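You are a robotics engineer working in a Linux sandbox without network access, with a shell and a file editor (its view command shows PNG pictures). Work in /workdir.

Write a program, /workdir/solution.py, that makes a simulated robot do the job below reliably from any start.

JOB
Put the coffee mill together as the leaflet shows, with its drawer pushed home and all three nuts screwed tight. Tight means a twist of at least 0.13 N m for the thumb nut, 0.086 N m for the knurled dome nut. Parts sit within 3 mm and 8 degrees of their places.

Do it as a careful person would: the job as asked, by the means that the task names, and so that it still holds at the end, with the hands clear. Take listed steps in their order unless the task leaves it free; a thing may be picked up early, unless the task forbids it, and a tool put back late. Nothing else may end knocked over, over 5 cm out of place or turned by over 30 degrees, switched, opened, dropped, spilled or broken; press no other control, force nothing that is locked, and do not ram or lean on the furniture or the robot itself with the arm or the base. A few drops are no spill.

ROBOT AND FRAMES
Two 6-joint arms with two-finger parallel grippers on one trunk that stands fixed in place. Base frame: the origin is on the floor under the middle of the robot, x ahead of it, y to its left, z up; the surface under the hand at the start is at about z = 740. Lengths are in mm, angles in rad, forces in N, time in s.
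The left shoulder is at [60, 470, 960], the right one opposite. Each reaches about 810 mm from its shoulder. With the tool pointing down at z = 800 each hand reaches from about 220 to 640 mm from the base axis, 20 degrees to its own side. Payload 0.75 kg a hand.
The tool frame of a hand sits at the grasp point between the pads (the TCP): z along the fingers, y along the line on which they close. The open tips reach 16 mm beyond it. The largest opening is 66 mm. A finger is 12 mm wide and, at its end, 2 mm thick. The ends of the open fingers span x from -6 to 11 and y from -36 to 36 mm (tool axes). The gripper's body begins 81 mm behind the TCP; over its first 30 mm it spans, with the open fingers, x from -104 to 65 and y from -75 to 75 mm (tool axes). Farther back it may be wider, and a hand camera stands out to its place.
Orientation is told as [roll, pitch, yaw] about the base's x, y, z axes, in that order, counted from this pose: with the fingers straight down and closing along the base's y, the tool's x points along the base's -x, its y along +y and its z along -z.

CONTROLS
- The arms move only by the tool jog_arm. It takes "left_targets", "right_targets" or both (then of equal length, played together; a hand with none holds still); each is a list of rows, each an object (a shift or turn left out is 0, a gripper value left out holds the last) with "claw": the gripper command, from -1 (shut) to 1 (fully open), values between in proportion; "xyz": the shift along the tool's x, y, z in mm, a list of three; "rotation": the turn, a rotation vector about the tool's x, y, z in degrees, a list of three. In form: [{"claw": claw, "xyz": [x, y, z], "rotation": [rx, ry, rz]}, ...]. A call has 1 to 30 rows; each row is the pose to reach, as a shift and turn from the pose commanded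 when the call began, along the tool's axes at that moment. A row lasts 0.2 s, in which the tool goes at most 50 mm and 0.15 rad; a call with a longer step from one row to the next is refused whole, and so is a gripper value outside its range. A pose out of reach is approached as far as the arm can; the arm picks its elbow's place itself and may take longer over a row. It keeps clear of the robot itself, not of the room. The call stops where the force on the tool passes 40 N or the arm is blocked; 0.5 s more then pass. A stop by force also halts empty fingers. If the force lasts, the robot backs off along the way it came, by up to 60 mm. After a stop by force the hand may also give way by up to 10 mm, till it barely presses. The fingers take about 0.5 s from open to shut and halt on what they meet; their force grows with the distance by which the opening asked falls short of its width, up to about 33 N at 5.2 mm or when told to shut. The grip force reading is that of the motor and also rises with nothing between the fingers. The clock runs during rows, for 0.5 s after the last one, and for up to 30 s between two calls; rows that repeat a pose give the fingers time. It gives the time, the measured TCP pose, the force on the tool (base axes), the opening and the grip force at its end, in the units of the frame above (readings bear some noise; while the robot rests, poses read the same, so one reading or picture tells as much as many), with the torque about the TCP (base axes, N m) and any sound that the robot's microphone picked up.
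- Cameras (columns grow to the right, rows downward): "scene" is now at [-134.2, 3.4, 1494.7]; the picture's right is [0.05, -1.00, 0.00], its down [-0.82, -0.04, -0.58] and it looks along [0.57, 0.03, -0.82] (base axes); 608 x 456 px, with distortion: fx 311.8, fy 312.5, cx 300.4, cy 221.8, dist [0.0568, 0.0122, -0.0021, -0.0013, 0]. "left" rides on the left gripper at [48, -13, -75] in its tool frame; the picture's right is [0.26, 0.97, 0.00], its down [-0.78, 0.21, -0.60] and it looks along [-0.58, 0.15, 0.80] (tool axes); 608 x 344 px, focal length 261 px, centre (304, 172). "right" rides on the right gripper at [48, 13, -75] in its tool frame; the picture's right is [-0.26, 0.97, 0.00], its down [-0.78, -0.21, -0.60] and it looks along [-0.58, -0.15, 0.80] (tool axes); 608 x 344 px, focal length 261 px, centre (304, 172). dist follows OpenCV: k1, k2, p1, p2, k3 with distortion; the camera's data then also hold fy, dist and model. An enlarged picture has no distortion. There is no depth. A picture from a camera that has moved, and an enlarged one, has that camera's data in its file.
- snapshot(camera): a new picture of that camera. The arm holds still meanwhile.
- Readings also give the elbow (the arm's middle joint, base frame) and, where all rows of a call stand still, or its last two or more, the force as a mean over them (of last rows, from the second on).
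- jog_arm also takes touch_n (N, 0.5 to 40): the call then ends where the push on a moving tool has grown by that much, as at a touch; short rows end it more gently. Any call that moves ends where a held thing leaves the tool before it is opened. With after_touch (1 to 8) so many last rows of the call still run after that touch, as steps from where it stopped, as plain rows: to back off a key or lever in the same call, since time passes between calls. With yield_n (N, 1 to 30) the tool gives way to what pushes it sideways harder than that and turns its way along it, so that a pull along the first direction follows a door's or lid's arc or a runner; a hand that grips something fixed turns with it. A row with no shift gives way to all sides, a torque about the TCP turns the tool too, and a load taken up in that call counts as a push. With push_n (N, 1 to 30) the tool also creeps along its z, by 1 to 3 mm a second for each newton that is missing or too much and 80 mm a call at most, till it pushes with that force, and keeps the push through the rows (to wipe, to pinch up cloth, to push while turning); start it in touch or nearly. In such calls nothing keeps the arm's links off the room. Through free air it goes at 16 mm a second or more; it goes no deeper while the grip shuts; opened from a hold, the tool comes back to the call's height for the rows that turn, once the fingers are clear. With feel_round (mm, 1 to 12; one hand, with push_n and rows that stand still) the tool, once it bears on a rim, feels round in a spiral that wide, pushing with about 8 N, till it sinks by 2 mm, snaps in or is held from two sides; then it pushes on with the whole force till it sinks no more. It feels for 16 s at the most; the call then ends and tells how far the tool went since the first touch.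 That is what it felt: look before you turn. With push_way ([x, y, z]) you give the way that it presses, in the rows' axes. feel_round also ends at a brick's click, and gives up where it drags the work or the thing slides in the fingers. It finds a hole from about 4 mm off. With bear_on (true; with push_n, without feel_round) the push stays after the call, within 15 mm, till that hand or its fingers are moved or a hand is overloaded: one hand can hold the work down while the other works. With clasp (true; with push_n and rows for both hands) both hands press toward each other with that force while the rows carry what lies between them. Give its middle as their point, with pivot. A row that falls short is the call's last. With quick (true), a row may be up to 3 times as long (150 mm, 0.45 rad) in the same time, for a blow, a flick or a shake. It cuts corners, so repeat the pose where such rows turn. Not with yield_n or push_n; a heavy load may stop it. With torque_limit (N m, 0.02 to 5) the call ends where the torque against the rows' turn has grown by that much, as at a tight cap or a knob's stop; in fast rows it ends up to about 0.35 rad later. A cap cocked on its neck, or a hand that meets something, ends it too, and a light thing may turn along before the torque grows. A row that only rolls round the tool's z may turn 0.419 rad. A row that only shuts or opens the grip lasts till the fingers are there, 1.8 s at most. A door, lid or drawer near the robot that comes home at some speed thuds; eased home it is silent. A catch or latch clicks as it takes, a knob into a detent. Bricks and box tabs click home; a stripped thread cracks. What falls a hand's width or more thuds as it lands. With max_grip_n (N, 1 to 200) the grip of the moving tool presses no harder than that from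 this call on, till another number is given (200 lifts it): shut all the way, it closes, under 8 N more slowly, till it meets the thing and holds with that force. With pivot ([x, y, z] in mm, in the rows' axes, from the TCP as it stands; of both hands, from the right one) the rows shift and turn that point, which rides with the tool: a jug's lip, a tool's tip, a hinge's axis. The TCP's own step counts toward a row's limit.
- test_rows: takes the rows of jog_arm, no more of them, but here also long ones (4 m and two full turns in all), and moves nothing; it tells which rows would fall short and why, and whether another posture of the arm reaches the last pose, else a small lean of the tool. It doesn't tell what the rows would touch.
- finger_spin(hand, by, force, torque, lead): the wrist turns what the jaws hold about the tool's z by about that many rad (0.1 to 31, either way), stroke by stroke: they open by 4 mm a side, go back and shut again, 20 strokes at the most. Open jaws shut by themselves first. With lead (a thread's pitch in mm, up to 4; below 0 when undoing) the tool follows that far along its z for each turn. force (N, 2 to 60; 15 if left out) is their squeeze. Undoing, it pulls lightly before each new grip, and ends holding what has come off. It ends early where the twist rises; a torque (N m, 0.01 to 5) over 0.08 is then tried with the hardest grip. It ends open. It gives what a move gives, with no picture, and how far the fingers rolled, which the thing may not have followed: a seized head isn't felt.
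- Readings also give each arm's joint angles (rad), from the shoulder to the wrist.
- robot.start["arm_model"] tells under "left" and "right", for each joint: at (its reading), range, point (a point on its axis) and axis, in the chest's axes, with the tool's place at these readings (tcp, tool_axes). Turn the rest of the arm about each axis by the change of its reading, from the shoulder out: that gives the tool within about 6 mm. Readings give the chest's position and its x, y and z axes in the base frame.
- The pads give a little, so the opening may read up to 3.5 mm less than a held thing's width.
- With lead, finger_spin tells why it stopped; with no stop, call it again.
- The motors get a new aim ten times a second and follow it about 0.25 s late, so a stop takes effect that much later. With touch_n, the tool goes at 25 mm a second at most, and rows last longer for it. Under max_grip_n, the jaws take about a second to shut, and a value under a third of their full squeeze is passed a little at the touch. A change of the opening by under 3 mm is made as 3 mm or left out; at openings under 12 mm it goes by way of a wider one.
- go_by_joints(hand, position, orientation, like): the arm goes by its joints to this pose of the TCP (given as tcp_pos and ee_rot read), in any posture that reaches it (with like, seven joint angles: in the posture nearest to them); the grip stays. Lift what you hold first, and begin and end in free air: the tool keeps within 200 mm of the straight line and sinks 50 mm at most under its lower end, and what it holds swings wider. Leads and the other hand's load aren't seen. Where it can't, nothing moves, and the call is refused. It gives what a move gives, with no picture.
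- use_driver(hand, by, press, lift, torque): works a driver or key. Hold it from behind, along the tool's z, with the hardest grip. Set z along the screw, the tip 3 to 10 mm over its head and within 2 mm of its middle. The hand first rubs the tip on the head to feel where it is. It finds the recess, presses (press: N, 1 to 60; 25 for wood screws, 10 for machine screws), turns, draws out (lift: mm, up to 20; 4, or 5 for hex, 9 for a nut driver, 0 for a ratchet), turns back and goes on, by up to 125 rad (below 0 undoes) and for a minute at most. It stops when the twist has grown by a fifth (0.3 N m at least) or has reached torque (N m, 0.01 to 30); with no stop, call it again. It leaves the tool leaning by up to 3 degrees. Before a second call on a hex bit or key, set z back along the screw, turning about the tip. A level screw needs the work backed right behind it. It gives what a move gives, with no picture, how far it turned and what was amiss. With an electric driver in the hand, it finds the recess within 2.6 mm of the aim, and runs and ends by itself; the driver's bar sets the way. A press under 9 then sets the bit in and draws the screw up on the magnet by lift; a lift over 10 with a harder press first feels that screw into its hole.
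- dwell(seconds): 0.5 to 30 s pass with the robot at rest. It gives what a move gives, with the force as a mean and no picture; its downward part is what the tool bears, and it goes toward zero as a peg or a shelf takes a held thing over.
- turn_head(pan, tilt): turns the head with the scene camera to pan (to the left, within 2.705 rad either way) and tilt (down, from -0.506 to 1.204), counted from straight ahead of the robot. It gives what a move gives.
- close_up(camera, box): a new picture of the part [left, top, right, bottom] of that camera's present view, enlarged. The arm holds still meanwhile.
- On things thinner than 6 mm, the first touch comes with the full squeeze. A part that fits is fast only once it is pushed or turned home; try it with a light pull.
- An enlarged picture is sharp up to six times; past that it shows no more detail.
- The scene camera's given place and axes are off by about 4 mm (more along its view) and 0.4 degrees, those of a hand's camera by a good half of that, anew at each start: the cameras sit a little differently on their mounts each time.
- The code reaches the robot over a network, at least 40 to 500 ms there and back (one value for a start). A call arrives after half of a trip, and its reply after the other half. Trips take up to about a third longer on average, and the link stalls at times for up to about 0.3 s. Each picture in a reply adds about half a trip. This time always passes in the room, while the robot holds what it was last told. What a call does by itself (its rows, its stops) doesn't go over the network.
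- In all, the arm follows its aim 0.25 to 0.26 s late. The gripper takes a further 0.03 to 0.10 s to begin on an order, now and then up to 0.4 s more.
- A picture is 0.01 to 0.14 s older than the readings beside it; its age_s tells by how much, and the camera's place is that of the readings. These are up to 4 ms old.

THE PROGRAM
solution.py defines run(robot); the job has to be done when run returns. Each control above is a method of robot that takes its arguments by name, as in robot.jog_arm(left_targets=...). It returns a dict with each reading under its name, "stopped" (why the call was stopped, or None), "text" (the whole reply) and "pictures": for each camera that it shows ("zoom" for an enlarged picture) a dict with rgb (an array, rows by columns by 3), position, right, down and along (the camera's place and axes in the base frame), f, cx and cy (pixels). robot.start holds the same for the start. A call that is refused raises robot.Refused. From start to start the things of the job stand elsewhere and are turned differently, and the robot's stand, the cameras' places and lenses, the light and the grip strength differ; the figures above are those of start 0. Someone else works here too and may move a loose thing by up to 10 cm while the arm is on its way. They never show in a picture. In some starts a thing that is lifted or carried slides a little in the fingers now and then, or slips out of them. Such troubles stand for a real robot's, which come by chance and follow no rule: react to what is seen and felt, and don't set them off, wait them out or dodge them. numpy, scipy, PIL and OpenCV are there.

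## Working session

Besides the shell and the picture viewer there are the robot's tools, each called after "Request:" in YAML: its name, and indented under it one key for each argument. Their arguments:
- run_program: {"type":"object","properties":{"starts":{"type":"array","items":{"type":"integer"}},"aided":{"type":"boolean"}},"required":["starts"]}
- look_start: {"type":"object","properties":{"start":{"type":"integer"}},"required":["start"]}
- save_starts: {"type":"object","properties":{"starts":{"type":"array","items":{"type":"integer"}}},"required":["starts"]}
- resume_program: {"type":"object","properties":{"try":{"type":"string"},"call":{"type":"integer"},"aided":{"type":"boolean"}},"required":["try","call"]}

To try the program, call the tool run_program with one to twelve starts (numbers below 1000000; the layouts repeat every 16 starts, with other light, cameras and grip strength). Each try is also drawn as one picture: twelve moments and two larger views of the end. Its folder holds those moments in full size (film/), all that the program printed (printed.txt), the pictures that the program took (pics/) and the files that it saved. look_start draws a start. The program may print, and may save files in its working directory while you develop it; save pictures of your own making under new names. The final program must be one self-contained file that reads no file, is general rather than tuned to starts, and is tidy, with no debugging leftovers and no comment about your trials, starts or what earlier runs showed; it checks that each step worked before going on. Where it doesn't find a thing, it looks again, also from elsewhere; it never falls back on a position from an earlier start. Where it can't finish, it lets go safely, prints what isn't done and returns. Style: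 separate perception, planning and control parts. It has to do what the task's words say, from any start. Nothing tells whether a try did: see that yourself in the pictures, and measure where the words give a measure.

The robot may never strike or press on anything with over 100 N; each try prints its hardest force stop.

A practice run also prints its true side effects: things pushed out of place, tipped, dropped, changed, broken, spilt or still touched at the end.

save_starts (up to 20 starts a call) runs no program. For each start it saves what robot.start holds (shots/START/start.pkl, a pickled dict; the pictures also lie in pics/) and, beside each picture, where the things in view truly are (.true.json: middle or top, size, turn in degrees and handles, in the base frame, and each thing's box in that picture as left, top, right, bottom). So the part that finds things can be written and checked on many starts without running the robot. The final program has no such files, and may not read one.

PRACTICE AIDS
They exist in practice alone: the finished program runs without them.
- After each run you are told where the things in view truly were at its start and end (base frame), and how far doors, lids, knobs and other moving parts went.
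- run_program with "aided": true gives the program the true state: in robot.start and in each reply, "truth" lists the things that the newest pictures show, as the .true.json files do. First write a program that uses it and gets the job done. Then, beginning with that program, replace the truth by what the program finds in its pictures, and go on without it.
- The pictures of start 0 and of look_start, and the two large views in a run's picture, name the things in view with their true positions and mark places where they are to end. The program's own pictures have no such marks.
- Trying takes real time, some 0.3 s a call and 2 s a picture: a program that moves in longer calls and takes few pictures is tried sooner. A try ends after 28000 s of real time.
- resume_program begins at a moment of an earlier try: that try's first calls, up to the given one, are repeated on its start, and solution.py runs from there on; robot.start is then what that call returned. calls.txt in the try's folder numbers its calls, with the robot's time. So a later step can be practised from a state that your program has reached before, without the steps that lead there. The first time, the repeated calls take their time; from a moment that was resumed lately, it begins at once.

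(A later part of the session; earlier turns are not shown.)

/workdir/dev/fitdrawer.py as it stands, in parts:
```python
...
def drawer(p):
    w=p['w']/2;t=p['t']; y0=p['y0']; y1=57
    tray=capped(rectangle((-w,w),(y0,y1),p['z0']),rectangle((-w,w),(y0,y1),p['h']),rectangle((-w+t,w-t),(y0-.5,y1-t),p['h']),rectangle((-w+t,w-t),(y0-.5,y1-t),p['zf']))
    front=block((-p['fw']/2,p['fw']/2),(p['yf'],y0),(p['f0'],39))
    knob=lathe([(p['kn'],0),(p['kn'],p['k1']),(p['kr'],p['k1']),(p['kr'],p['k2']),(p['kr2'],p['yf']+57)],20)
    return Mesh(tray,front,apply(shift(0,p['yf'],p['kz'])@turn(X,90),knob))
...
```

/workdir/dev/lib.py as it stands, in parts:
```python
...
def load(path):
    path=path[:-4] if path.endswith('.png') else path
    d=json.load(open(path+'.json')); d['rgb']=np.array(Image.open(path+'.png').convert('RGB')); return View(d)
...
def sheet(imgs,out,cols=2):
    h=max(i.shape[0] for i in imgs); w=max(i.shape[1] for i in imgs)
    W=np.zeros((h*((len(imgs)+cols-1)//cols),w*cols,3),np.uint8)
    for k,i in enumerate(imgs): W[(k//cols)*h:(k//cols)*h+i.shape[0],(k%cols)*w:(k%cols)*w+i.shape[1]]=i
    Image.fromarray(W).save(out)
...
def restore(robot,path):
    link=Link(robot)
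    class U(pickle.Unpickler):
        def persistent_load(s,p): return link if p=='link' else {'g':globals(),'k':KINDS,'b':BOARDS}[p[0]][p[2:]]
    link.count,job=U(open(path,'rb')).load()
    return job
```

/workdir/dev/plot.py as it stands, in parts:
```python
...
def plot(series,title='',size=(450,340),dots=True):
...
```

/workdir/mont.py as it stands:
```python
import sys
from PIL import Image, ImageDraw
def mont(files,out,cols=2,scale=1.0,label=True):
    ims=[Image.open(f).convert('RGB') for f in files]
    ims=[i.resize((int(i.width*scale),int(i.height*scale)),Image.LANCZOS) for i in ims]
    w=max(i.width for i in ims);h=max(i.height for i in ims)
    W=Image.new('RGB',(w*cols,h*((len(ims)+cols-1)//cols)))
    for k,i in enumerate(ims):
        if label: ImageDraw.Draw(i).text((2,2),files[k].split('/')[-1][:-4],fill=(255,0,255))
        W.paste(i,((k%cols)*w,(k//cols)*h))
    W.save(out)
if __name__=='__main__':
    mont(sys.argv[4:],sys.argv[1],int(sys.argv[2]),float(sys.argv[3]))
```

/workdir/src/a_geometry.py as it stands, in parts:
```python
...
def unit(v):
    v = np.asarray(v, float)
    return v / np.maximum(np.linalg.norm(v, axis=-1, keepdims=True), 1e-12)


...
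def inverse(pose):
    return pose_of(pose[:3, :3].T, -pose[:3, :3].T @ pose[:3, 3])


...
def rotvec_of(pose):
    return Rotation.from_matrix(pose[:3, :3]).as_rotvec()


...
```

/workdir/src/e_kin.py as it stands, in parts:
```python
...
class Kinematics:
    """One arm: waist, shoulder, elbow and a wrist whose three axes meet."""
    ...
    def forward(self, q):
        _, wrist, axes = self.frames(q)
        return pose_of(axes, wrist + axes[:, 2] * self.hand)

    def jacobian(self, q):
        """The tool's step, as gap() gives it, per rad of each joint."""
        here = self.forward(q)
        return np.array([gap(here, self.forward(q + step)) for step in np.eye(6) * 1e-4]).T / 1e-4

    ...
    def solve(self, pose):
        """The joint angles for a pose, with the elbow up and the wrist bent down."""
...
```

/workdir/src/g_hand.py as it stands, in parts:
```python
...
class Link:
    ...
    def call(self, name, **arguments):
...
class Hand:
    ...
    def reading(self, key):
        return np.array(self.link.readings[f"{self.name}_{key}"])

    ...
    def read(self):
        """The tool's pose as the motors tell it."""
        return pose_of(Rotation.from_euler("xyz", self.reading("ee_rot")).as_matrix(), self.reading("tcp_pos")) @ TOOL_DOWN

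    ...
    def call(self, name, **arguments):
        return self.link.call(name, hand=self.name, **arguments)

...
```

Request:
resume_program:
  try: "011_start6"
  call: 87
  aided: true

```text
start 6: the program crashed; ended at 234 s after 46 calls; force stops 0; side effects: mill spindle is still touched; mill spindle does not stay where it was left; picture: runs/012_start6/film.png
truly, at the start (base frame, mm): coffee mill box middle [520.0, 8.0, 791.0], turned -92.0 degrees; mill drawer middle [459.0, 285.0, 769.0], turned -27.0 degrees; ring burr middle [562.0, 181.0, 762.0], turned 32.0 degrees; burr spindle middle [626.0, 194.0, 804.0], turned -86.0 degrees; mill hopper middle [613.0, -192.0, 776.0], turned 100.0 degrees; mill crank middle [472.0, -266.0, 768.0], turned 86.0 degrees; thumb nut middle [521.0, -129.0, 758.0], turned 50.0 degrees; thumb nut middle [476.0, -138.0, 758.0], turned -129.0 degrees; knurled dome nut middle [401.0, -288.0, 750.0], turned 174.0 degrees; hopper board middle [545.0, -205.0, 745.0], turned -90.0 degrees; burr board middle [554.0, 235.0, 752.0], turned -86.0 degrees
truly, at the end (base frame, mm): coffee mill box middle [300.0, -37.0, 791.0], turned -179.0 degrees; mill drawer middle [299.0, -8.0, 769.0], turned -179.0 degrees; ring burr middle [300.0, -38.0, 835.0], turned -57.0 degrees; burr spindle middle [299.0, -42.0, 913.0], turned -123.0 degrees; mill hopper middle [613.0, -192.0, 776.0], turned 100.0 degrees; mill crank middle [472.0, -266.0, 768.0], turned 86.0 degrees; thumb nut middle [521.0, -129.0, 758.0], turned 50.0 degrees; thumb nut middle [476.0, -138.0, 758.0], turned -129.0 degrees; knurled dome nut middle [401.0, -288.0, 750.0], turned 174.0 degrees; hopper board middle [545.0, -205.0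, 745.0], turned -90.0 degrees; burr board middle [551.0, 236.0, 752.0], turned -87.0 degrees
PICK ring left 10 5.0
  [1] ring 0.72 n308 [ 0.8  2.2  0.7  0.2  0.3 -0.7]
  [2] ring 0.72 n359 [-0.4  0.  -0.9  0.1 -0.1 -0.1]
  at grip [ 0.92 -0.77  0.84 -0.17 -0.09 -0.08]
  opening 43.6 [ 1.02 -1.27  1.54 -0.29 -0.21 -0.1 ] 22.5
  [3] ring 0.75 n359 [ 1.1 -0.  -0.4  0.1 -0.  -0. ]
  held [ 0.01 -0.01  1.21 -0.29  0.06 -0.  ] 43.6
  [4] box 0.76 n179 [ 1.7  1.   0.6  0.3 -0.1  0. ]
  [5] ring 0.72 n203 [ 0.  -0.1 -0.1 -0.1 -0.  -0. ]
  [6] box 0.72 n110 [-0.  -0.2  0.6 -0.  -0.  -0. ]
  [7] ring 0.70 n294 [ 0.   0.1  0.1  0.1 -0.1  0. ]
  seen 12.0 [-3.45  0.03 21.55  0.39  0.33  0.05] [ 0.5 -1.8  2.3]
  gate 12.0 [-0.5   2.6  17.35  0.49  0.15  0.08] [ 1.2 -1.7 -8. ]
  down [-1.2   5.26 11.49  1.18  0.36 -0.03] [-0.1 -0.1 13.9]
  [8] box 0.66 n200 [ 0.5  0.4 -0.7  0.1 -0.   0. ]
  [9] ring 0.71 n294 [-0.1  0.1  0.2  0.   0.4 -0.1]
  seen [-0.62  5.33 12.53  1.27 -0.1  -0.12] [-0.1 -0.1 13.9]
  [10] box 0.74 n198 [-0.5 -0.1 -0.1 -0.   0.   0.1]
  [11] ring 0.38 n102 [-0.   1.7 -0.7  0.8  1.   0.2]
== SAVED ring call 118
PICK spindle left 45 0.6
  [12] spindle 0.67 n193 [ 4.1  1.6 -0.3 -0.2 -0.1 -4.8]
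  [13] spindle 0.65 n218 [-0.6 -0.3  0.4 -0.1 -0.  -0.8]
  at grip [-0.09 -0.43  1.01 -0.31  0.27 -0.15]
  opening 9.0 [-0.09 -0.5   1.1  -0.54  0.46  0.24] 23.2
  [14] spindle 0.67 n94 [-0.4  1.2 -0.7  1.   0.2 -0.3]
  held [ 2.52  0.39 -0.15 -0.25  1.22  0.39] 9.0
  [15] box 0.00 n11 [ 9.1 -5.6 -7.7  0.   0.   0. ]
Traceback (most recent call last):
  File "solution.py", line 5, in run
    job.fit_part(STEPS[k])
    ~~~~~~~~~~~~^^^^^^^^^^
  File "/workdir/src/h_job.py", line 201, in fit_part
    hand, place = self.bring(step)
                  ~~~~~~~~~~^^^^^^
  File "/workdir/src/h_job.py", line 183, in bring
    self.sight_work(hand, reach=15.0)
    ~~~~~~~~~~~~~~~^^^^^^^^^^^^^^^^^^
  File "/workdir/src/h_job.py", line 139, in sight_work
    self.sight_box(hand, reach, view=view, screens=[(hand.load.kind.mesh, hand.carried)])
    ~~~~~~~~~~~~~~^^^^^^^^^^^^^^^^^^^^^^^^^^^^^^^^^^^^^^^^^^^^^^^^^^^^^^^^^^^^^^^^^^^^^^^
  File "/workdir/src/h_job.py", line 33, in sight_box
    raise Trouble("the box is not where it was")
<run_path>.Trouble: the box is not where it was
```

```bash
cd /workdir; python3 mont.py pics/m1.png 2 1 runs/012_start6/fits/{004,007,009,011,012,013,014,015}.png; sed -n 88,135p runs/012_start6/calls.txt | cut -c1-150
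```

```text
88 166.2 s jog_arm
89 166.6 s close_up
90 168.7 s jog_arm
91 169.2 s close_up
92 171.1 s jog_arm
93 172.8 s jog_arm
94 174.2 s jog_arm
95 175.3 s jog_arm
96 176.4 s jog_arm
97 177.8 s jog_arm
98 178.9 s jog_arm
99 180.1 s jog_arm
100 182.0 s jog_arm
101 183.9 s jog_arm
102 184.3 s close_up
103 189.6 s jog_arm
104 190.1 s close_up
105 192.3 s jog_arm
106 192.7 s close_up
107 194.6 s jog_arm
108 195.7 s jog_arm
109 196.9 s jog_arm
110 198.0 s jog_arm
111 199.1 s jog_arm
112 200.3 s jog_arm
113 202.3 s jog_arm
114 202.8 s close_up
115 205.7 s jog_arm
116 207.5 s jog_arm
117 208.6 s jog_arm
118 209.1 s close_up
119 213.5 s jog_arm
120 213.9 s close_up
121 216.0 s jog_arm
122 216.5 s close_up
123 218.3 s jog_arm
124 219.8 s jog_arm
125 221.0 s jog_arm
126 222.1 s jog_arm
127 223.3 s jog_arm
128 224.4 s jog_arm
129 225.8 s jog_arm
130 227.8 s jog_arm
131 228.2 s close_up
132 233.5 s jog_arm
133 234.0 s close_up
```

View /workdir/pics/m1.png

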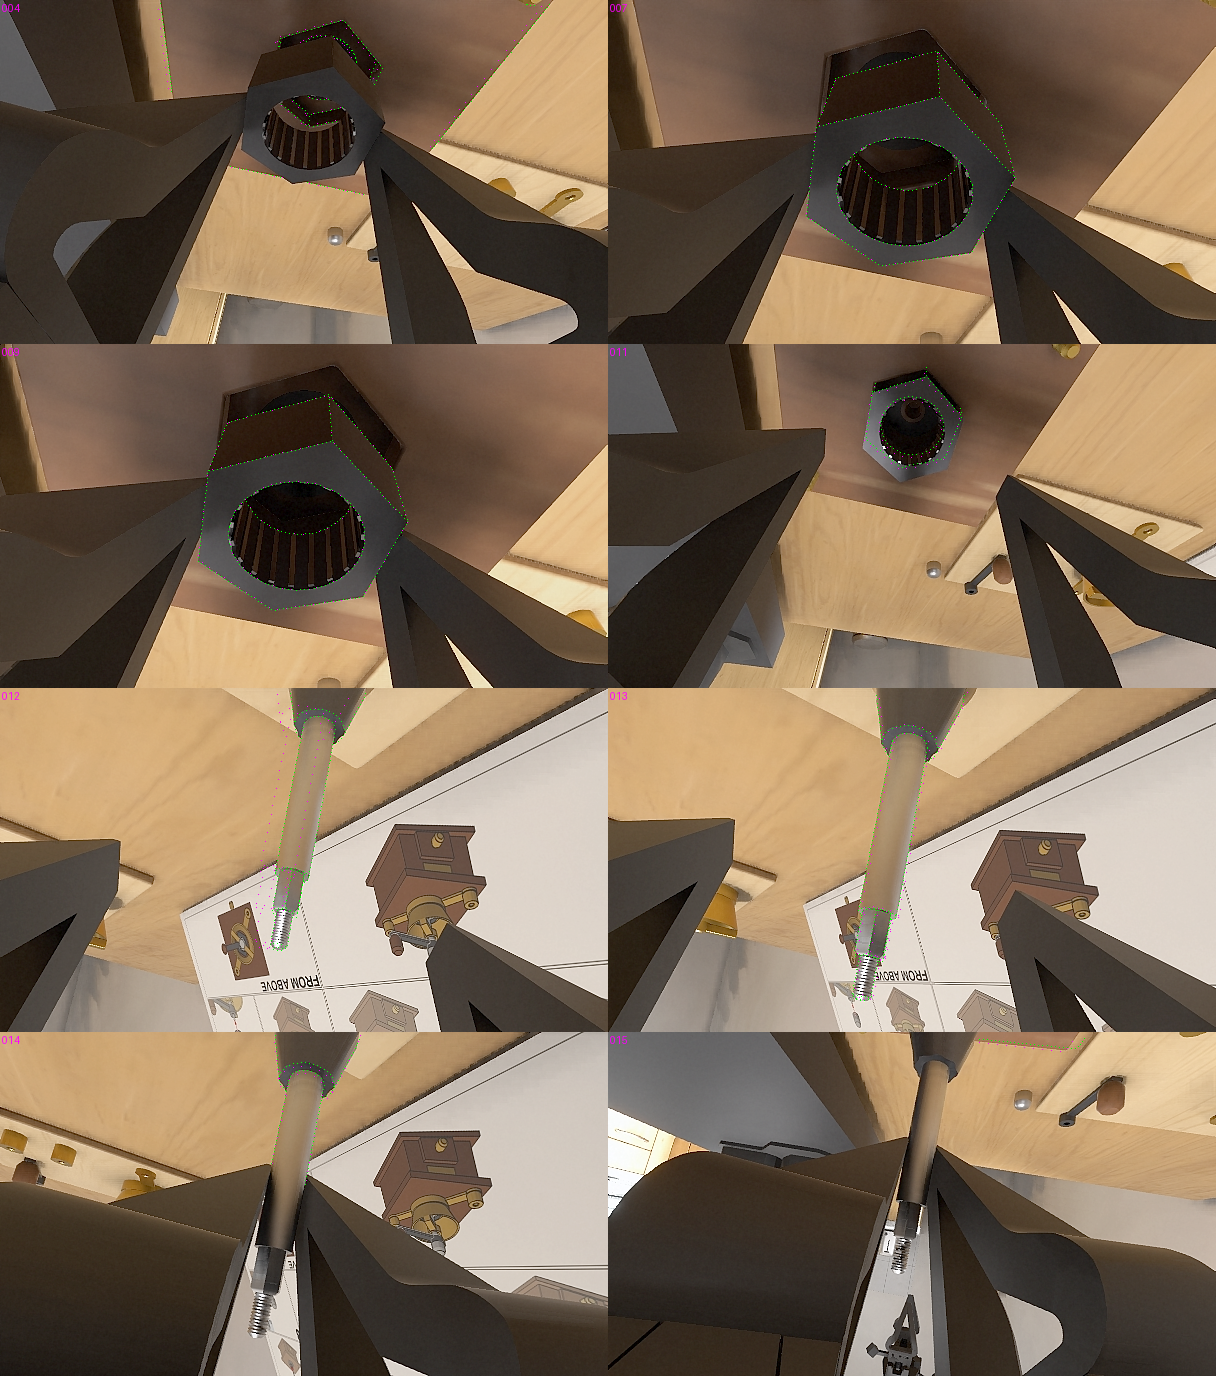

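```bash
cd /workdir; cat > solution.py <<'E'
exec(open('/workdir/dev/lib.py').read())
def run(robot):
    job=restore(robot,'/workdir/runs/011_start6/drawer.pkl')
    h=job.hands['left']; job.link.readings=robot.start
    cmd=[h.joints+SAG]; log=[]
    def go(dq,n=1,hold=0,tag=''):
        o=inverse(h.arm.forward(cmd[0])); rows=[]
        for k in list(range(1,n+1))+[n]*hold:
            p=o@h.arm.forward(cmd[0]+dq*k/n); rows.append({'xyz':p[:3,3].tolist(),'rotation':np.degrees(rotvec_of(p)).tolist()})
        r=job.link.call('jog_arm',left_targets=rows); cmd[0]=cmd[0]+dq
        J=h.arm.jacobian(h.joints); J[:3]/=1000
        tau=J.T@np.r_[h.reading('wrist_force'),h.reading('ft_torque')]
        log.append((tag,cmd[0].copy(),h.joints,tau,h.reading('joint angles')))
    J=h.arm.jacobian(h.joints); Ji=np.linalg.inv(J)
    go(Ji@[0,0,35,0,0,0],4,tag='up'); J=h.arm.jacobian(h.joints); Ji=np.linalg.inv(J)
    print(robot.start['left_tcp_pos'],robot.start['left_ee_rot'],robot.start['left_joint angles'],J)
    d=np.array([12,25,-20,10,12,12])/1000
    for i in range(8): go(d,3,tag='a+'); go(-d,3,tag='a-')
    for i in range(8): go(d,8,tag='s+'); go(-d,8,tag='s-')
    d=np.array([1.5,1.5,-1.5,1.5,1.5,1.5])/1000
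    for i in range(26): go(d,1,tag='t+')
    for i in range(30): go(-d,1,tag='t-')
    pickle.dump(log,open('log.pkl','wb'))
E
```

```text
(no output)
```

Request:
resume_program:
  try: "012_start6"
  call: 104
  aided: true

```text
start 6: the program ran to its end; ended at 324 s after 89 calls; force stops 0; side effects: mill ring is still touched; picture: runs/013_start6/film.png
truly, at the start (base frame, mm): coffee mill box middle [520.0, 8.0, 791.0], turned -92.0 degrees; mill drawer middle [459.0, 285.0, 769.0], turned -27.0 degrees; ring burr middle [562.0, 181.0, 762.0], turned 32.0 degrees; burr spindle middle [626.0, 194.0, 804.0], turned -86.0 degrees; mill hopper middle [613.0, -192.0, 776.0], turned 100.0 degrees; mill crank middle [472.0, -266.0, 768.0], turned 86.0 degrees; thumb nut middle [521.0, -129.0, 758.0], turned 50.0 degrees; thumb nut middle [476.0, -138.0, 758.0], turned -129.0 degrees; knurled dome nut middle [401.0, -288.0, 750.0], turned 174.0 degrees; hopper board middle [545.0, -205.0, 745.0], turned -90.0 degrees; burr board middle [554.0, 235.0, 752.0], turned -86.0 degrees
truly, at the end (base frame, mm): coffee mill box middle [300.0, -37.0, 791.0], turned -179.0 degrees; mill drawer middle [299.0, -8.0, 769.0], turned -179.0 degrees; ring burr middle [294.0, -34.0, 880.0], turned -59.0 degrees; burr spindle middle [626.0, 194.0, 804.0], turned -86.0 degrees; mill hopper middle [613.0, -192.0, 776.0], turned 100.0 degrees; mill crank middle [472.0, -266.0, 768.0], turned 86.0 degrees; thumb nut middle [521.0, -129.0, 758.0], turned 50.0 degrees; thumb nut middle [476.0, -138.0, 758.0], turned -129.0 degrees; knurled dome nut middle [401.0, -288.0, 750.0], turned 174.0 degrees; hopper board middle [545.0, -205.0, 745.0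], turned -90.0 degrees; burr board middle [554.0, 235.0, 752.0], turned -86.0 degrees
[294.6, -36.2, 878.1] [0.002, -0.161, -1.59] [1.112, 0.702, 0.0, 1.124, 0.077, 1.175, -0.504] [[-501.51  -29.13 -114.81 -168.66  -92.37    0.  ]
 [-231.97   58.81  231.76  -86.87  175.86   -0.  ]
 [   0.   -552.36 -315.12   14.43  -20.99    0.  ]
 [   0.      0.9     0.9    -0.43    0.89    0.02]
 [   0.      0.44    0.44    0.88    0.46    0.13]
 [  -1.      0.      0.      0.2    -0.08    0.99]]
```

```bash
cd /workdir; cat dev/plot.py; cat > dev/an7.py <<'E'
import pickle,numpy as np,sys
np.set_printoptions(precision=1,suppress=True,linewidth=200)
L=pickle.load(open(sys.argv[1],'rb')); q0=L[0][2]
for t,c,q,tau,ja in L:
    print(t,' '.join('%6.1f'%v for v in (q-q0)*1000),' |',' '.join('%6.1f'%v for v in (c-q)*1000),' |',' '.join('%5.2f'%v for v in tau))
E
python3 dev/an7.py runs/013_start6/log.pkl
```

```text
import numpy as np, cv2
COL=[(220,30,30),(30,150,30),(30,30,220),(200,130,0),(150,0,170),(0,160,170),(0,0,0),(120,120,120)]
def plot(series,title='',size=(450,340),dots=True):
    im=np.full((size[1],size[0],3),255,np.uint8)
    xs=np.concatenate([s[0] for s in series]); ys=np.concatenate([s[1] for s in series])
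    x0,x1,y0,y1=xs.min(),xs.max()+1e-9,ys.min(),ys.max()+1e-9
    f=lambda x,y:(int(40+(x-x0)/(x1-x0)*(size[0]-50)),int(size[1]-25-(y-y0)/(y1-y0)*(size[1]-45)))
    def ticks(a,b):
        st=10**np.floor(np.log10((b-a)/2)); st*=[k for k in (1,2,5,10) if (b-a)/st/k<=8][0]; return np.arange(np.ceil(a/st)*st,b,st)
    for t in ticks(x0,x1): cv2.line(im,f(t,y0),f(t,y1),(225,)*3); cv2.putText(im,'%g'%round(t,3),(f(t,y0)[0]-10,size[1]-8),0,.38,(0,0,0),1,16)
    for t in ticks(y0,y1): cv2.line(im,f(x0,t),f(x1,t),(225,)*3); cv2.putText(im,'%g'%round(t,3),(2,f(x0,t)[1]+4),0,.38,(0,0,0),1,16)
    for k,(x,y) in enumerate(series):
        p=np.array([f(a,b) for a,b in zip(x,y)]); cv2.polylines(im,[p],False,COL[k%8],1,16)
        if dots:
            for q in p: cv2.circle(im,tuple(q),2,COL[k%8],-1)
    cv2.putText(im,title,(45,14),0,.45,(0,0,0),1,16); return im
up    0.0    0.0    0.0    0.0    0.0    0.0  |   -0.0  -45.4  -18.9   -2.1    2.3    5.3  | -0.52  3.45  1.64 -0.25 -0.22 -0.07
a+    7.4    0.6  -23.8    6.6   14.1    9.0  |    4.5  -21.0  -15.1    1.3    0.2    8.3  |  0.42  2.41  4.31 -0.11  2.71 -0.10
a-    3.1    2.5  -25.0    4.0    8.8    5.3  |   -3.1  -47.9    6.1   -6.1   -6.5   -0.0  | -0.23  0.36 -3.40  0.16 -3.27  0.14
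a+   10.7    1.9  -27.1    2.3   18.6   13.7  |    1.3  -22.3  -11.7    5.5   -4.3    3.6  | -0.19  1.69  2.39 -0.26  1.41 -0.06
a-    4.3    0.3  -16.3   -0.3    5.7    7.4  |   -4.3  -45.7   -2.5   -1.8   -3.4   -2.1  |  0.03  0.16 -3.83  0.29 -3.45  0.14
a+   10.1    0.0  -24.4    2.1   11.9   13.0  |    1.9  -20.4  -14.4    5.8    2.4    4.3  |  0.35  2.58  4.54 -0.18  2.83 -0.13
a-    4.4    0.1  -20.3    1.1    5.0    7.3  |   -4.5  -45.5    1.4   -3.3   -2.7   -2.1  |  0.16  0.01 -2.87  0.27 -2.57  0.09
a+    9.7   -1.0  -24.8    2.8   15.8   14.5  |    2.3  -19.4  -14.1    5.1   -1.6    2.8  |  0.13  1.75  2.91 -0.20  1.85 -0.13
a-    3.5   -1.0  -23.5    1.9    7.5    8.5  |   -3.5  -44.4    4.7   -4.0   -5.2   -3.2  |  0.35  0.26 -2.96  0.35 -2.73  0.12
a+    8.0   -2.8  -21.1    4.4   13.7   12.2  |    4.0  -17.6  -17.8    3.5    0.6    5.1  | -0.79  1.61  2.81 -0.54  1.83 -0.12
a-    4.0   -1.2  -19.6    0.9    7.6    9.0  |   -4.0  -44.2    0.7   -3.0   -5.3   -3.7  |  0.19  1.29 -0.96  0.26 -1.53  0.16
a+    7.5   -1.1  -23.0    3.1   14.3   12.1  |    4.5  -19.4  -15.9    4.8    0.0    5.2  | -0.31  2.76  4.24 -0.36  2.47 -0.13
a-    3.9   -1.4  -18.3    1.8    4.7    9.6  |   -3.9  -44.0   -0.5   -3.9   -2.5   -4.3  |  0.34  0.04 -3.48  0.32 -3.07  0.09
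a+    8.7   -1.7  -22.9    2.3   15.6   14.6  |    3.2  -18.7  -16.0    5.6   -1.3    2.7  |  0.45  1.78  3.46 -0.09  2.22 -0.13
a-    5.0   -2.7  -20.6   -0.4    7.3   12.5  |   -5.0  -42.7    1.8   -1.7   -5.0   -7.2  | -0.10  0.47 -2.91  0.20 -2.85  0.13
a+    8.3   -3.3  -25.0    3.1   17.4   15.2  |    3.7  -17.2  -13.8    4.8   -3.1    2.1  | -0.22  1.71  4.15 -0.29  2.86 -0.09
a-    3.9   -1.9  -17.7   -0.2    3.6   11.1  |   -3.9  -43.5   -1.2   -1.9   -1.4   -5.8  |  0.43  0.20 -3.42  0.35 -3.09  0.09
s+    6.4   -3.4  -22.4    5.0   12.5   11.5  |    5.6  -17.0  -16.5    2.9    1.8    5.8  | -0.11  1.39  2.52 -0.30  1.68 -0.17
s-    5.7   -3.0  -23.6   -3.0    9.3   11.3  |   -5.8  -42.5    4.8    0.9   -7.0   -6.0  | -0.04  0.33 -2.09  0.21 -2.05  0.12
s+    8.4   -2.4  -26.4    1.0   13.4   14.9  |    3.6  -18.0  -12.5    6.9    0.9    2.4  |  0.60  1.54  4.07 -0.02  2.90 -0.11
s-    3.6   -4.9   -8.3    0.1   -2.7    9.3  |   -3.6  -40.6  -10.5   -2.2    5.0   -4.0  |  0.05  0.39 -3.68  0.25 -3.38  0.10
s+    7.3   -4.5  -24.5    1.6   17.4   12.8  |    4.6  -15.9  -14.4    6.3   -3.1    4.5  | -0.06  1.81  3.56 -0.30  2.42 -0.12
s-    4.7   -5.0  -23.7   -3.0   11.4   11.4  |   -4.7  -40.4    4.8    0.9   -9.1   -6.1  | -0.21  0.30 -2.14  0.12 -2.00  0.12
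s+    9.0   -2.9  -24.6    0.1   14.0   14.7  |    3.0  -17.5  -14.3    7.8    0.3    2.6  | -0.42  1.47  2.76 -0.36  1.77 -0.12
s-    4.8   -6.1  -15.8   -1.9    2.8   10.7  |   -4.8  -39.3   -3.1   -0.2   -0.5   -5.4  |  0.03  0.07 -3.08  0.21 -2.72  0.13
s+    5.8   -2.6  -25.1    5.9   17.2   10.9  |    6.2  -17.8  -13.7    2.0   -2.9    6.4  |  0.13  2.26  4.64 -0.17  3.08 -0.12
s-    4.3   -2.0  -19.9   -1.1   10.1   10.0  |   -4.3  -43.4    1.1   -1.0   -7.8   -4.7  |  0.05  0.76 -2.05  0.17 -2.21  0.09
s+    7.9   -3.8  -23.8    0.8   16.7   15.5  |    4.0  -16.6  -15.1    7.1   -2.4    1.8  |  0.16  1.85  3.85 -0.20  2.57 -0.12
s-    3.0   -3.7  -22.2   -0.2    7.7   10.7  |   -3.0  -41.8    3.3   -1.9   -5.4   -5.4  | -0.17  0.54 -2.51  0.13 -2.52  0.12
s+    8.4   -2.7  -24.9    1.6   14.9   16.6  |    3.6  -17.7  -13.9    6.3   -0.6    0.7  | -0.08  1.89  4.21 -0.25  2.88 -0.09
s-    5.3   -1.9  -21.1   -2.7    9.1   12.5  |   -5.3  -43.5    2.2    0.6   -6.8   -7.2  |  0.08  0.82 -1.82  0.25 -2.03  0.15
s+    6.1   -1.4  -22.3    3.0    9.4   13.7  |    5.9  -19.0  -16.6    4.9    4.9    3.6  | -0.77  1.34  1.21 -0.43  0.52 -0.06
s-    4.4   -3.6   -9.5   -1.7   -2.6    5.6  |   -4.4  -41.9   -9.4   -0.4    4.9   -0.3  |  0.13  0.20 -3.80  0.23 -3.40  0.08
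t+    4.1   -3.9   -9.5   -1.7   -2.2    5.4  |   -2.6  -40.0  -10.8    1.1    6.0    1.4  | -0.06  1.56 -2.08  0.05 -2.55  0.05
t+    4.0   -3.5  -10.9   -1.7   -1.2    5.4  |   -1.1  -38.9  -11.0    2.6    6.5    2.9  | -0.48  0.77 -2.55 -0.09 -2.58  0.03
t+    3.9   -2.9  -15.9   -1.0   10.5    4.5  |    0.5  -38.0   -7.4    3.4   -3.7    5.3  | -0.50  2.52  2.60 -0.24  1.09 -0.02
t+    4.1   -2.4  -17.6   -1.1   11.5    5.8  |    1.8  -37.1   -7.3    5.0   -3.2    5.5  | -0.02  1.93  1.24 -0.17  0.24 -0.05
t+    3.5   -5.1  -13.7    0.3    6.5    2.6  |    4.0  -32.9  -12.6    5.1    3.2   10.2  |  0.08  1.55  0.52 -0.11 -0.20 -0.09
t+    4.4   -4.5  -18.3    2.4   18.5    5.2  |    4.6  -32.0   -9.5    4.5   -7.2    9.1  | -0.14  2.86  3.21 -0.31  1.46 -0.11
t+    5.5   -4.1  -19.9    2.3   17.3    6.5  |    5.0  -30.9   -9.5    6.1   -4.5    9.3  | -0.31  0.93  0.35 -0.23 -0.06 -0.11
t+    6.9   -4.3  -19.8    2.1   17.3    7.9  |    5.0  -29.1  -11.0    7.8   -3.1    9.4  | -0.35  1.72  1.79 -0.35  0.77 -0.13
t+    7.9   -5.4  -20.6    6.1   22.4    7.9  |    5.6  -26.5  -11.8    5.3   -6.6   10.9  | -0.49  2.45  3.50 -0.47  1.93 -0.15
t+    8.2   -4.9  -22.0    6.5   22.4    8.2  |    6.7  -25.5  -11.8    6.4   -5.1   12.1  |  0.20  1.64  1.56 -0.14  0.69 -0.12
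t+   11.2   -4.4  -23.2    7.8   23.7   12.8  |    5.3  -24.5  -12.2    6.6   -4.9    9.0  | -0.19  1.97  2.87 -0.36  1.59 -0.10
t+   13.2   -4.0  -29.1    7.4   28.9   15.3  |    4.8  -23.5   -7.7    8.5   -8.6    8.0  |  0.85  2.39  3.99  0.01  2.41 -0.11
t+   14.4   -4.2  -28.7   10.1   27.9   15.7  |    5.1  -21.7   -9.6    7.3   -6.1    9.1  |  0.22  0.72  1.78 -0.17  1.34 -0.13
t+   16.7   -3.8  -28.9   10.7   27.8   17.8  |    4.3  -20.6  -11.0    8.2   -4.5    8.5  | -0.22  0.59  1.71 -0.28  1.31 -0.13
t+   16.6   -4.2  -28.5   20.2   27.9   21.9  |    5.9  -18.7  -12.9    0.2   -3.1    5.9  |  0.05  2.25  4.43 -0.36  2.87 -0.15
t+   17.1   -4.4  -28.4   20.4   26.9   24.3  |    6.9  -17.0  -14.5    1.5   -0.6    5.0  | -0.29  2.06  3.70 -0.39  2.39 -0.13
t+   19.4   -3.6  -30.1   21.0   25.7   26.3  |    6.1  -16.4  -14.2    2.4    2.1    4.4  |  0.66  0.54  1.87 -0.01  1.51 -0.14
t+   20.8   -3.7  -29.9   19.5   23.6   28.1  |    6.2  -14.8  -16.0    5.4    5.7    4.2  | -0.04 -0.26 -0.42 -0.10 -0.19 -0.11
t+   20.4   -3.0  -30.3   28.1   26.5   27.3  |    8.1  -13.9  -17.0   -1.7    4.3    6.5  | -0.00  0.51  1.88 -0.23  1.42 -0.09
t+   22.0   -2.3  -29.4   28.2   24.8   26.6  |    8.0  -13.2  -19.5   -0.3    7.4    8.6  |  0.44  1.28  2.37 -0.14  1.56 -0.14
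t+   24.8   -2.8  -28.3   28.4   23.1   29.2  |    6.7  -11.1  -22.1    1.0   10.7    7.5  | -0.22  0.00  1.08 -0.27  1.02 -0.13
t+   25.4    8.9  -42.4   30.9   40.3   30.0  |    7.5  -21.3   -9.4   -0.0   -5.0    8.3  |  0.01  2.05  4.44 -0.33  3.00 -0.13
t+   26.7    9.8  -44.5   30.8   41.3   31.4  |    7.8  -20.8   -8.8    1.6   -4.5    8.4  | -0.57  2.46  4.83 -0.56  3.18 -0.12
t+   28.5   10.0  -44.1   32.5   36.9   32.5  |    7.4  -19.4  -10.8    1.4    1.4    8.8  | -0.29  0.22  0.65 -0.29  0.55 -0.12
t+   30.9   10.8  -45.3   32.2   37.0   35.0  |    6.5  -18.7  -11.1    3.2    2.8    7.8  | -0.23  0.51  1.85 -0.28  1.51 -0.12
t+   31.7   12.5  -48.0   37.1   39.2   35.5  |    7.3  -18.9   -9.9   -0.2    2.1    8.8  |  0.45  0.16  1.65 -0.05  1.38 -0.06
t-   31.1   13.8  -47.0   38.5   43.1   35.6  |    6.4  -21.7   -9.3   -3.1   -3.3    7.2  |  0.87  2.48  4.82 -0.07  3.18 -0.08
t-   30.9   13.1  -45.7   38.5   38.1   35.1  |    5.0  -22.5   -9.2   -4.6    0.2    6.2  | -0.10  0.14  0.05 -0.02  0.04  0.00
t-   32.4   15.0  -48.2   35.2   36.0   36.5  |    2.0  -25.9   -5.1   -2.8    0.8    3.3  |  0.03  0.49 -0.39  0.08 -0.60  0.09
t-   32.4   15.1  -48.0   35.2   35.7   36.5  |    0.5  -27.5   -3.8   -4.3   -0.4    1.8  |  0.13  0.06 -0.31  0.10 -0.29  0.03
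t-   32.3   13.3  -44.7   31.1   33.3   37.3  |   -0.8  -27.2   -5.7   -1.7    0.5   -0.5  |  0.65 -0.00 -0.93  0.39 -0.83  0.08
t-   32.2   13.0  -43.8   31.1   32.7   37.2  |   -2.2  -28.4   -5.1   -3.2   -0.4   -1.9  |  0.09 -0.21 -1.38  0.19 -1.11  0.10
t-   29.3   14.8  -46.5   33.3   37.0   33.9  |   -0.8  -31.7   -0.8   -6.9   -6.2   -0.1  |  0.36  0.92  0.41  0.22 -0.11  0.10
t-   28.2   14.5  -41.2   32.0   30.3   33.6  |   -1.3  -33.0   -4.6   -7.1   -1.0   -1.3  |  0.12 -0.39 -2.45  0.31 -2.04  0.13
t-   25.8   13.8  -39.9   32.3   30.0   31.1  |   -0.3  -33.7   -4.5   -8.9   -2.2   -0.3  |  0.44  0.35 -1.42  0.34 -1.44  0.13
t-   25.7   13.7  -34.5   24.8   24.4   30.6  |   -1.7  -35.1   -8.4   -2.9    1.9   -1.3  |  0.10  0.78 -1.68  0.18 -1.90  0.09
t-   23.8   13.2  -34.2   23.8   27.6   27.3  |   -1.4  -36.1   -7.2   -3.4   -2.8    0.5  |  0.12  1.43 -0.30  0.11 -1.01  0.07
t-   22.8   13.2  -34.6   23.8   28.1   26.3  |   -1.9  -37.7   -5.2   -5.0   -4.8   -0.0  |  0.34  1.81  0.73  0.16 -0.24  0.09
t-   22.3   12.3  -33.2   19.5   23.4   24.9  |   -2.8  -38.2   -5.1   -2.1   -1.6   -0.1  | -0.05  0.96 -1.29  0.14 -1.60  0.10
t-   20.2   11.6  -28.8   19.9   19.9   22.3  |   -2.2  -39.0   -8.0   -4.0    0.4    1.0  | -0.01  0.57 -2.42  0.19 -2.44  0.09
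t-   16.6   12.5  -30.5   19.9   25.3   21.0  |   -0.1  -41.4   -4.8   -5.5   -6.5    0.8  |  0.32  1.61 -0.47  0.24 -1.22  0.11
t-   16.1    9.5  -26.3   16.6   20.3   19.3  |   -1.1  -39.9   -7.6   -3.7   -3.0    1.0  |  0.20  0.98 -1.80  0.30 -2.06  0.16
t-   16.1   10.3  -28.1   11.3   21.0   18.0  |   -2.6  -42.2   -4.3    0.1   -5.2    0.8  |  0.48  0.30 -3.22  0.38 -2.97  0.07
t-   15.8   10.0  -28.0   11.1   20.9   19.7  |   -3.8  -43.5   -2.9   -1.2   -6.7   -2.4  | -0.23  1.75 -0.50 -0.02 -1.35  0.08
t-   11.9   10.8  -30.0   11.4   22.5   16.8  |   -1.4  -45.7    0.7   -3.0   -9.7   -1.0  |  0.31  1.40 -1.45  0.24 -1.99  0.12
t-   11.9    9.4  -27.3    6.9   21.3   16.1  |   -2.9  -45.8   -0.5   -0.0  -10.0   -1.8  |  0.37  1.39 -0.96  0.27 -1.52  0.11
t-    8.7    6.9  -22.0    6.3   10.3   11.7  |   -1.2  -44.8   -4.3   -0.9   -0.5    1.1  |  0.35  0.55 -3.57  0.32 -3.39  0.09
t-    7.0    4.7  -19.3    6.5    9.9   10.0  |   -1.1  -44.1   -5.6   -2.6   -1.6    1.3  |  0.05  1.41 -1.47  0.16 -2.02  0.10
t-    6.9    4.2  -18.8    3.7    8.5   10.7  |   -2.5  -45.1   -4.6   -1.3   -1.7   -0.9  |  0.46  0.64 -2.93  0.43 -2.91  0.13
t-    5.9    4.2  -19.4    3.8    9.3    9.7  |   -3.0  -46.6   -2.4   -2.9   -4.0   -1.4  |  0.06  1.15 -2.31  0.22 -2.63  0.14
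t-    4.1    4.1  -20.3    4.0   10.4    7.9  |   -2.6  -48.0   -0.1   -4.6   -6.6   -1.1  |  0.09  1.40 -1.82  0.18 -2.35  0.10
t-    3.0    3.6  -20.3    1.3   11.8    7.7  |   -3.0  -49.0    1.5   -3.4   -9.5   -2.4  |  0.61  0.93 -2.53  0.35 -2.70  0.05
t-   -0.0   -2.4  -13.2    0.9    0.2    2.7  |   -1.5  -44.5   -4.2   -4.5    0.6    1.1  | -0.23  0.24 -3.78  0.13 -3.43  0.11
t-    0.2   -2.4  -13.7   -2.5    2.4    4.0  |   -3.3  -46.0   -2.1   -2.6   -3.2   -1.7  | -0.28  0.26 -3.62  0.17 -3.28  0.14
t-    0.7   -2.0  -14.6   -5.6    2.4    3.4  |   -5.2  -47.9    0.2   -1.0   -4.6   -2.6  |  0.22  1.42 -2.31  0.24 -2.66  0.10
t-   -2.3   -4.5  -10.7   -3.1    1.2    1.6  |   -3.8  -46.9   -2.1   -5.0   -4.9   -2.3  |  0.40  2.25 -0.27  0.28 -1.37  0.12
```

```bash
cd /workdir; cat > dev/an8.py <<'E'
exec(open('/workdir/dev/lib.py').read())
from importlib import import_module
sys.path.insert(0,'dev'); from plot import plot
L=pickle.load(open(sys.argv[1],'rb')); q0=L[0][2]; u=[0,1,3,4,5,6]
st=pickle.load(open('shots/6/start.pkl','rb')); arm=Kinematics(st['arm_model']['left'],np.array(st['chest position']))
C=np.array([l[1] for l in L]); Q=np.array([l[2] for l in L]); R=np.array([l[4][u] for l in L])
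print((Q-R).std(0)*1000,(Q-R).mean(0)*1000)
x=np.arange(len(L))
ims=[plot([(x,(C[:,j]-C[:,j].mean())*1000),(x,(Q[:,j]-Q[:,j].mean())*1000),(x,(R[:,j]-R[:,j].mean())*1000)],'joint %d cmd,ik,read'%j,(620,260)) for j in range(6)]
P=lambda A:np.array([gap(arm.forward(A[0]),arm.forward(a)) for a in A])
PC,PQ=P(C),P(Q); rad=unit(np.r_[arm.forward(q0)[:2,3]-arm.shoulder[:2],0]); tan=np.cross(Z,rad)
for n,f in (('radial',lambda p:p[:,:3]@rad),('z',lambda p:p[:,2]),('pitch',lambda p:p[:,3:]@tan*1000),('tan',lambda p:p[:,:3]@tan)):
    ims.append(plot([(x,f(PC)-f(PC).mean()),(x,f(PQ)-f(PQ).mean())],n,(620,260)))
sheet(ims,'pics/a.png',2)
E
python3 dev/an8.py runs/013_start6/log.pkl
```

```text
[0.66 0.91 1.43 0.97 1.28 0.96] [-0.22 -0.78  1.72  0.55 -1.46  0.21]
```

View /workdir/pics/a.png

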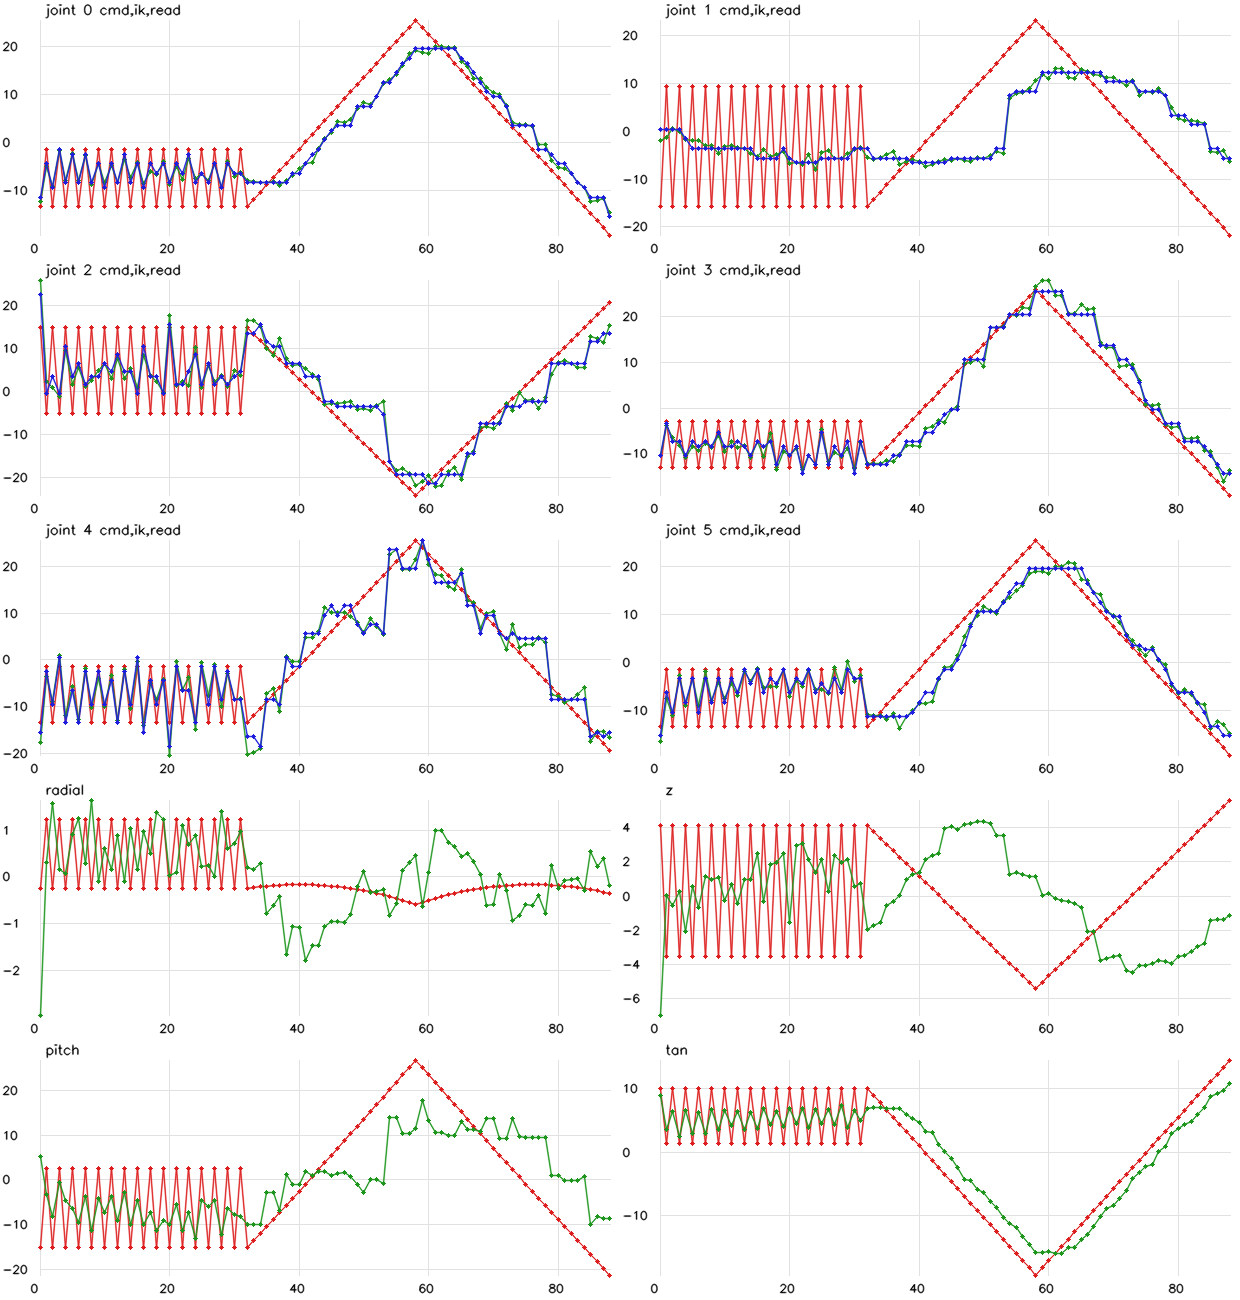

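```bash
cd /workdir; cat > dev/an9.py <<'E'
exec(open('/workdir/dev/lib.py').read())
sys.path.insert(0,'dev'); from plot import plot
L=pickle.load(open(sys.argv[1],'rb')); q0=L[0][2]; u=[0,1,3,4,5,6]
st=pickle.load(open('shots/6/start.pkl','rb')); arm=Kinematics(st['arm_model']['left'],np.array(st['chest position']))
C=np.array([l[1] for l in L]); Q=np.array([l[2] for l in L]); R=np.array([l[4][u] for l in L])
W=[];T=[]
for l in L:
    J=arm.jacobian(l[2]); J[:3]/=1000; w=np.linalg.solve(J.T,l[3]); W.append(w); T.append(np.r_[J[:3,:3].T@w[:3],J[3:,3:].T@w[3:]])
W=np.array(W);T=np.array(T); E=(C-R)*1000
A=np.c_[E,np.ones(len(E))]
for nm,Yv in (('W',W),('T',T)):
    B=np.linalg.lstsq(A,Yv,rcond=None)[0]; print(nm); print(np.round(B.T*[10,10,10,10,10,10,1],2)); print('res',(Yv-A@B).std(0).round(3),'tot',Yv.std(0).round(3))
x=np.arange(len(L))
ims=[plot([(x,(E[:,j]-E[:,j].mean())/E[:,j].std()),(x,-(T[:,j]-T[:,j].mean())/T[:,j].std())],'joint %d lag, -tau'%j,(620,260)) for j in range(6)]
sheet(ims,'pics/a.png',2)
E
python3 dev/an9.py runs/013_start6/log.pkl
```

```text
W
[[ -0.5   -2.71   2.89   1.01   5.17  -0.35  -4.51]
 [  4.3    5.17  -6.52  -0.21 -10.68  -0.29   7.15]
 [ -0.95   1.6    2.87   0.05   2.23   0.66   5.3 ]
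 [ -0.09   0.02   0.06   0.07   0.11   0.08   0.14]
 [ -0.11  -0.     0.04  -0.02   0.06  -0.01   0.06]
 [ -0.06  -0.01   0.05  -0.07   0.02  -0.03   0.01]]
res [1.53 3.24 0.72 0.07 0.04 0.03] tot [ 4.32 10.1   1.3   0.08  0.08  0.1 ]
T
[[-0.51  0.16  0.08 -0.43 -0.14  0.18  0.61]
 [ 0.76 -0.53 -1.97 -0.05 -1.91 -0.37 -2.4 ]
 [ 1.3   0.97 -2.68 -0.16 -3.68 -0.23  0.48]
 [-0.07 -0.01  0.02 -0.06  0.01 -0.05 -0.  ]
 [-0.11  0.02  0.07  0.06  0.12  0.06  0.15]
 [-0.07 -0.01  0.06 -0.07  0.04 -0.03  0.03]]
res [0.31 0.57 1.06 0.03 0.07 0.03] tot [0.37 0.91 2.74 0.09 0.08 0.11]
```

View /workdir/pics/a.png

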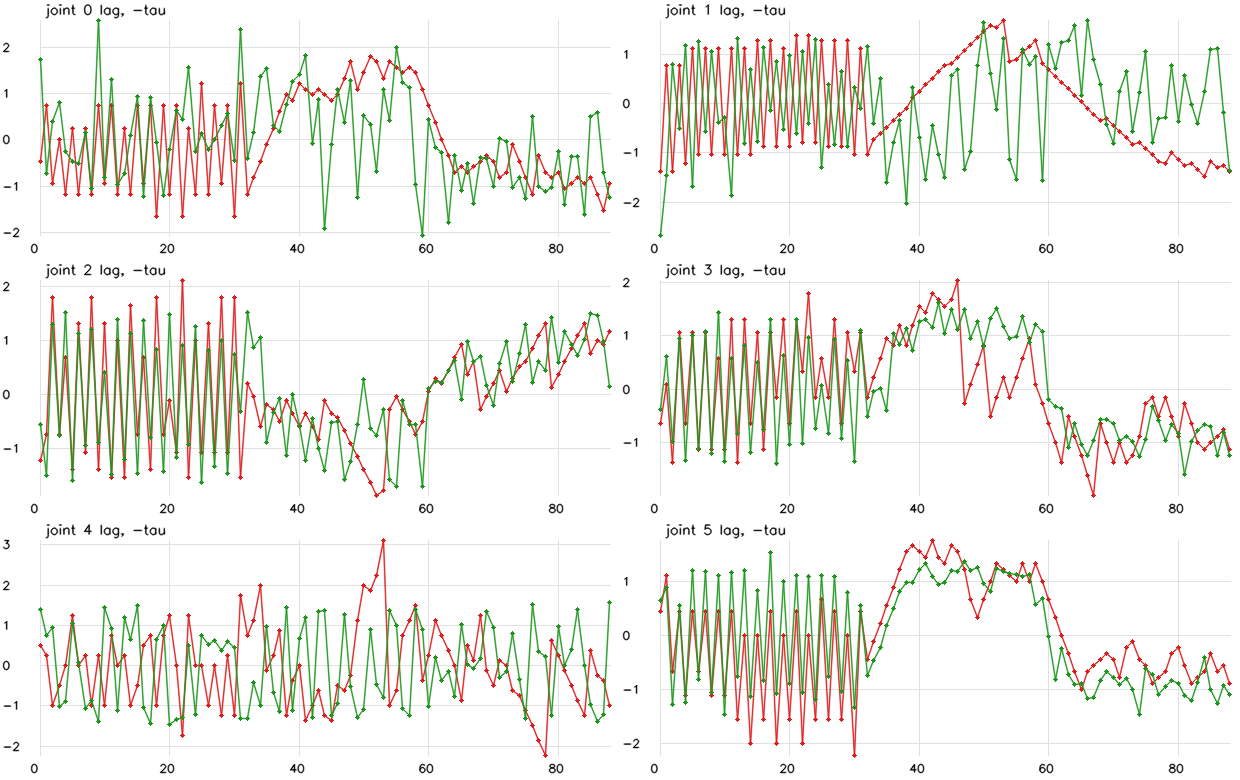

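```bash
cd /workdir; cat > solution.py <<'E'
exec(open('/workdir/dev/lib.py').read())
def run(robot):
    job=restore(robot,'/workdir/runs/011_start6/drawer.pkl')
    h=job.hands['left']; job.link.readings=robot.start
    cmd=[h.joints+SAG]; log=[]
    def go(dq,n=1,hold=0,tag=''):
        o=inverse(h.arm.forward(cmd[0])); rows=[]
        for k in list(range(1,n+1))+[n]*hold:
            p=o@h.arm.forward(cmd[0]+dq*k/n); rows.append({'xyz':p[:3,3].tolist(),'rotation':np.degrees(rotvec_of(p)).tolist()})
        r=job.link.call('jog_arm',left_targets=rows); cmd[0]=cmd[0]+dq
        log.append((tag,cmd[0].copy(),h.joints,np.r_[h.reading('wrist_force'),h.reading('ft_torque')],h.reading('joint angles')))
    J=h.arm.jacobian(h.joints); Ji=np.linalg.inv(J)
    go(Ji@[0,0,55,0,0,0],4,tag='up')
    for i in range(8): go(np.zeros(6),1,tag='0')
    for j,d,n in ((1,4,16),(4,2,12),(2,3,14)):
        e=np.eye(6)[j]*d/1000
        for i in range(n): go(e,1,tag='%d+'%j)
        for i in range(n): go(-e,1,tag='%d-'%j)
    pickle.dump(log,open('log.pkl','wb'))
E
cat > dev/an8.py <<'E'
exec(open('/workdir/dev/lib.py').read())
sys.path.insert(0,'dev'); from plot import plot
L=pickle.load(open(sys.argv[1],'rb')); u=[0,1,3,4,5,6]
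C=np.array([l[1] for l in L]); R=np.array([l[4][u] for l in L])
x=np.arange(len(L))
ims=[plot([(x,(C[:,j]-C[0,j])*1000),(x,(R[:,j]-R[0,j])*1000)],'joint %d cmd,read'%j,(620,260)) for j in range(6)]
sheet(ims,'pics/a.png',2)
E
```

```text
(no output)
```

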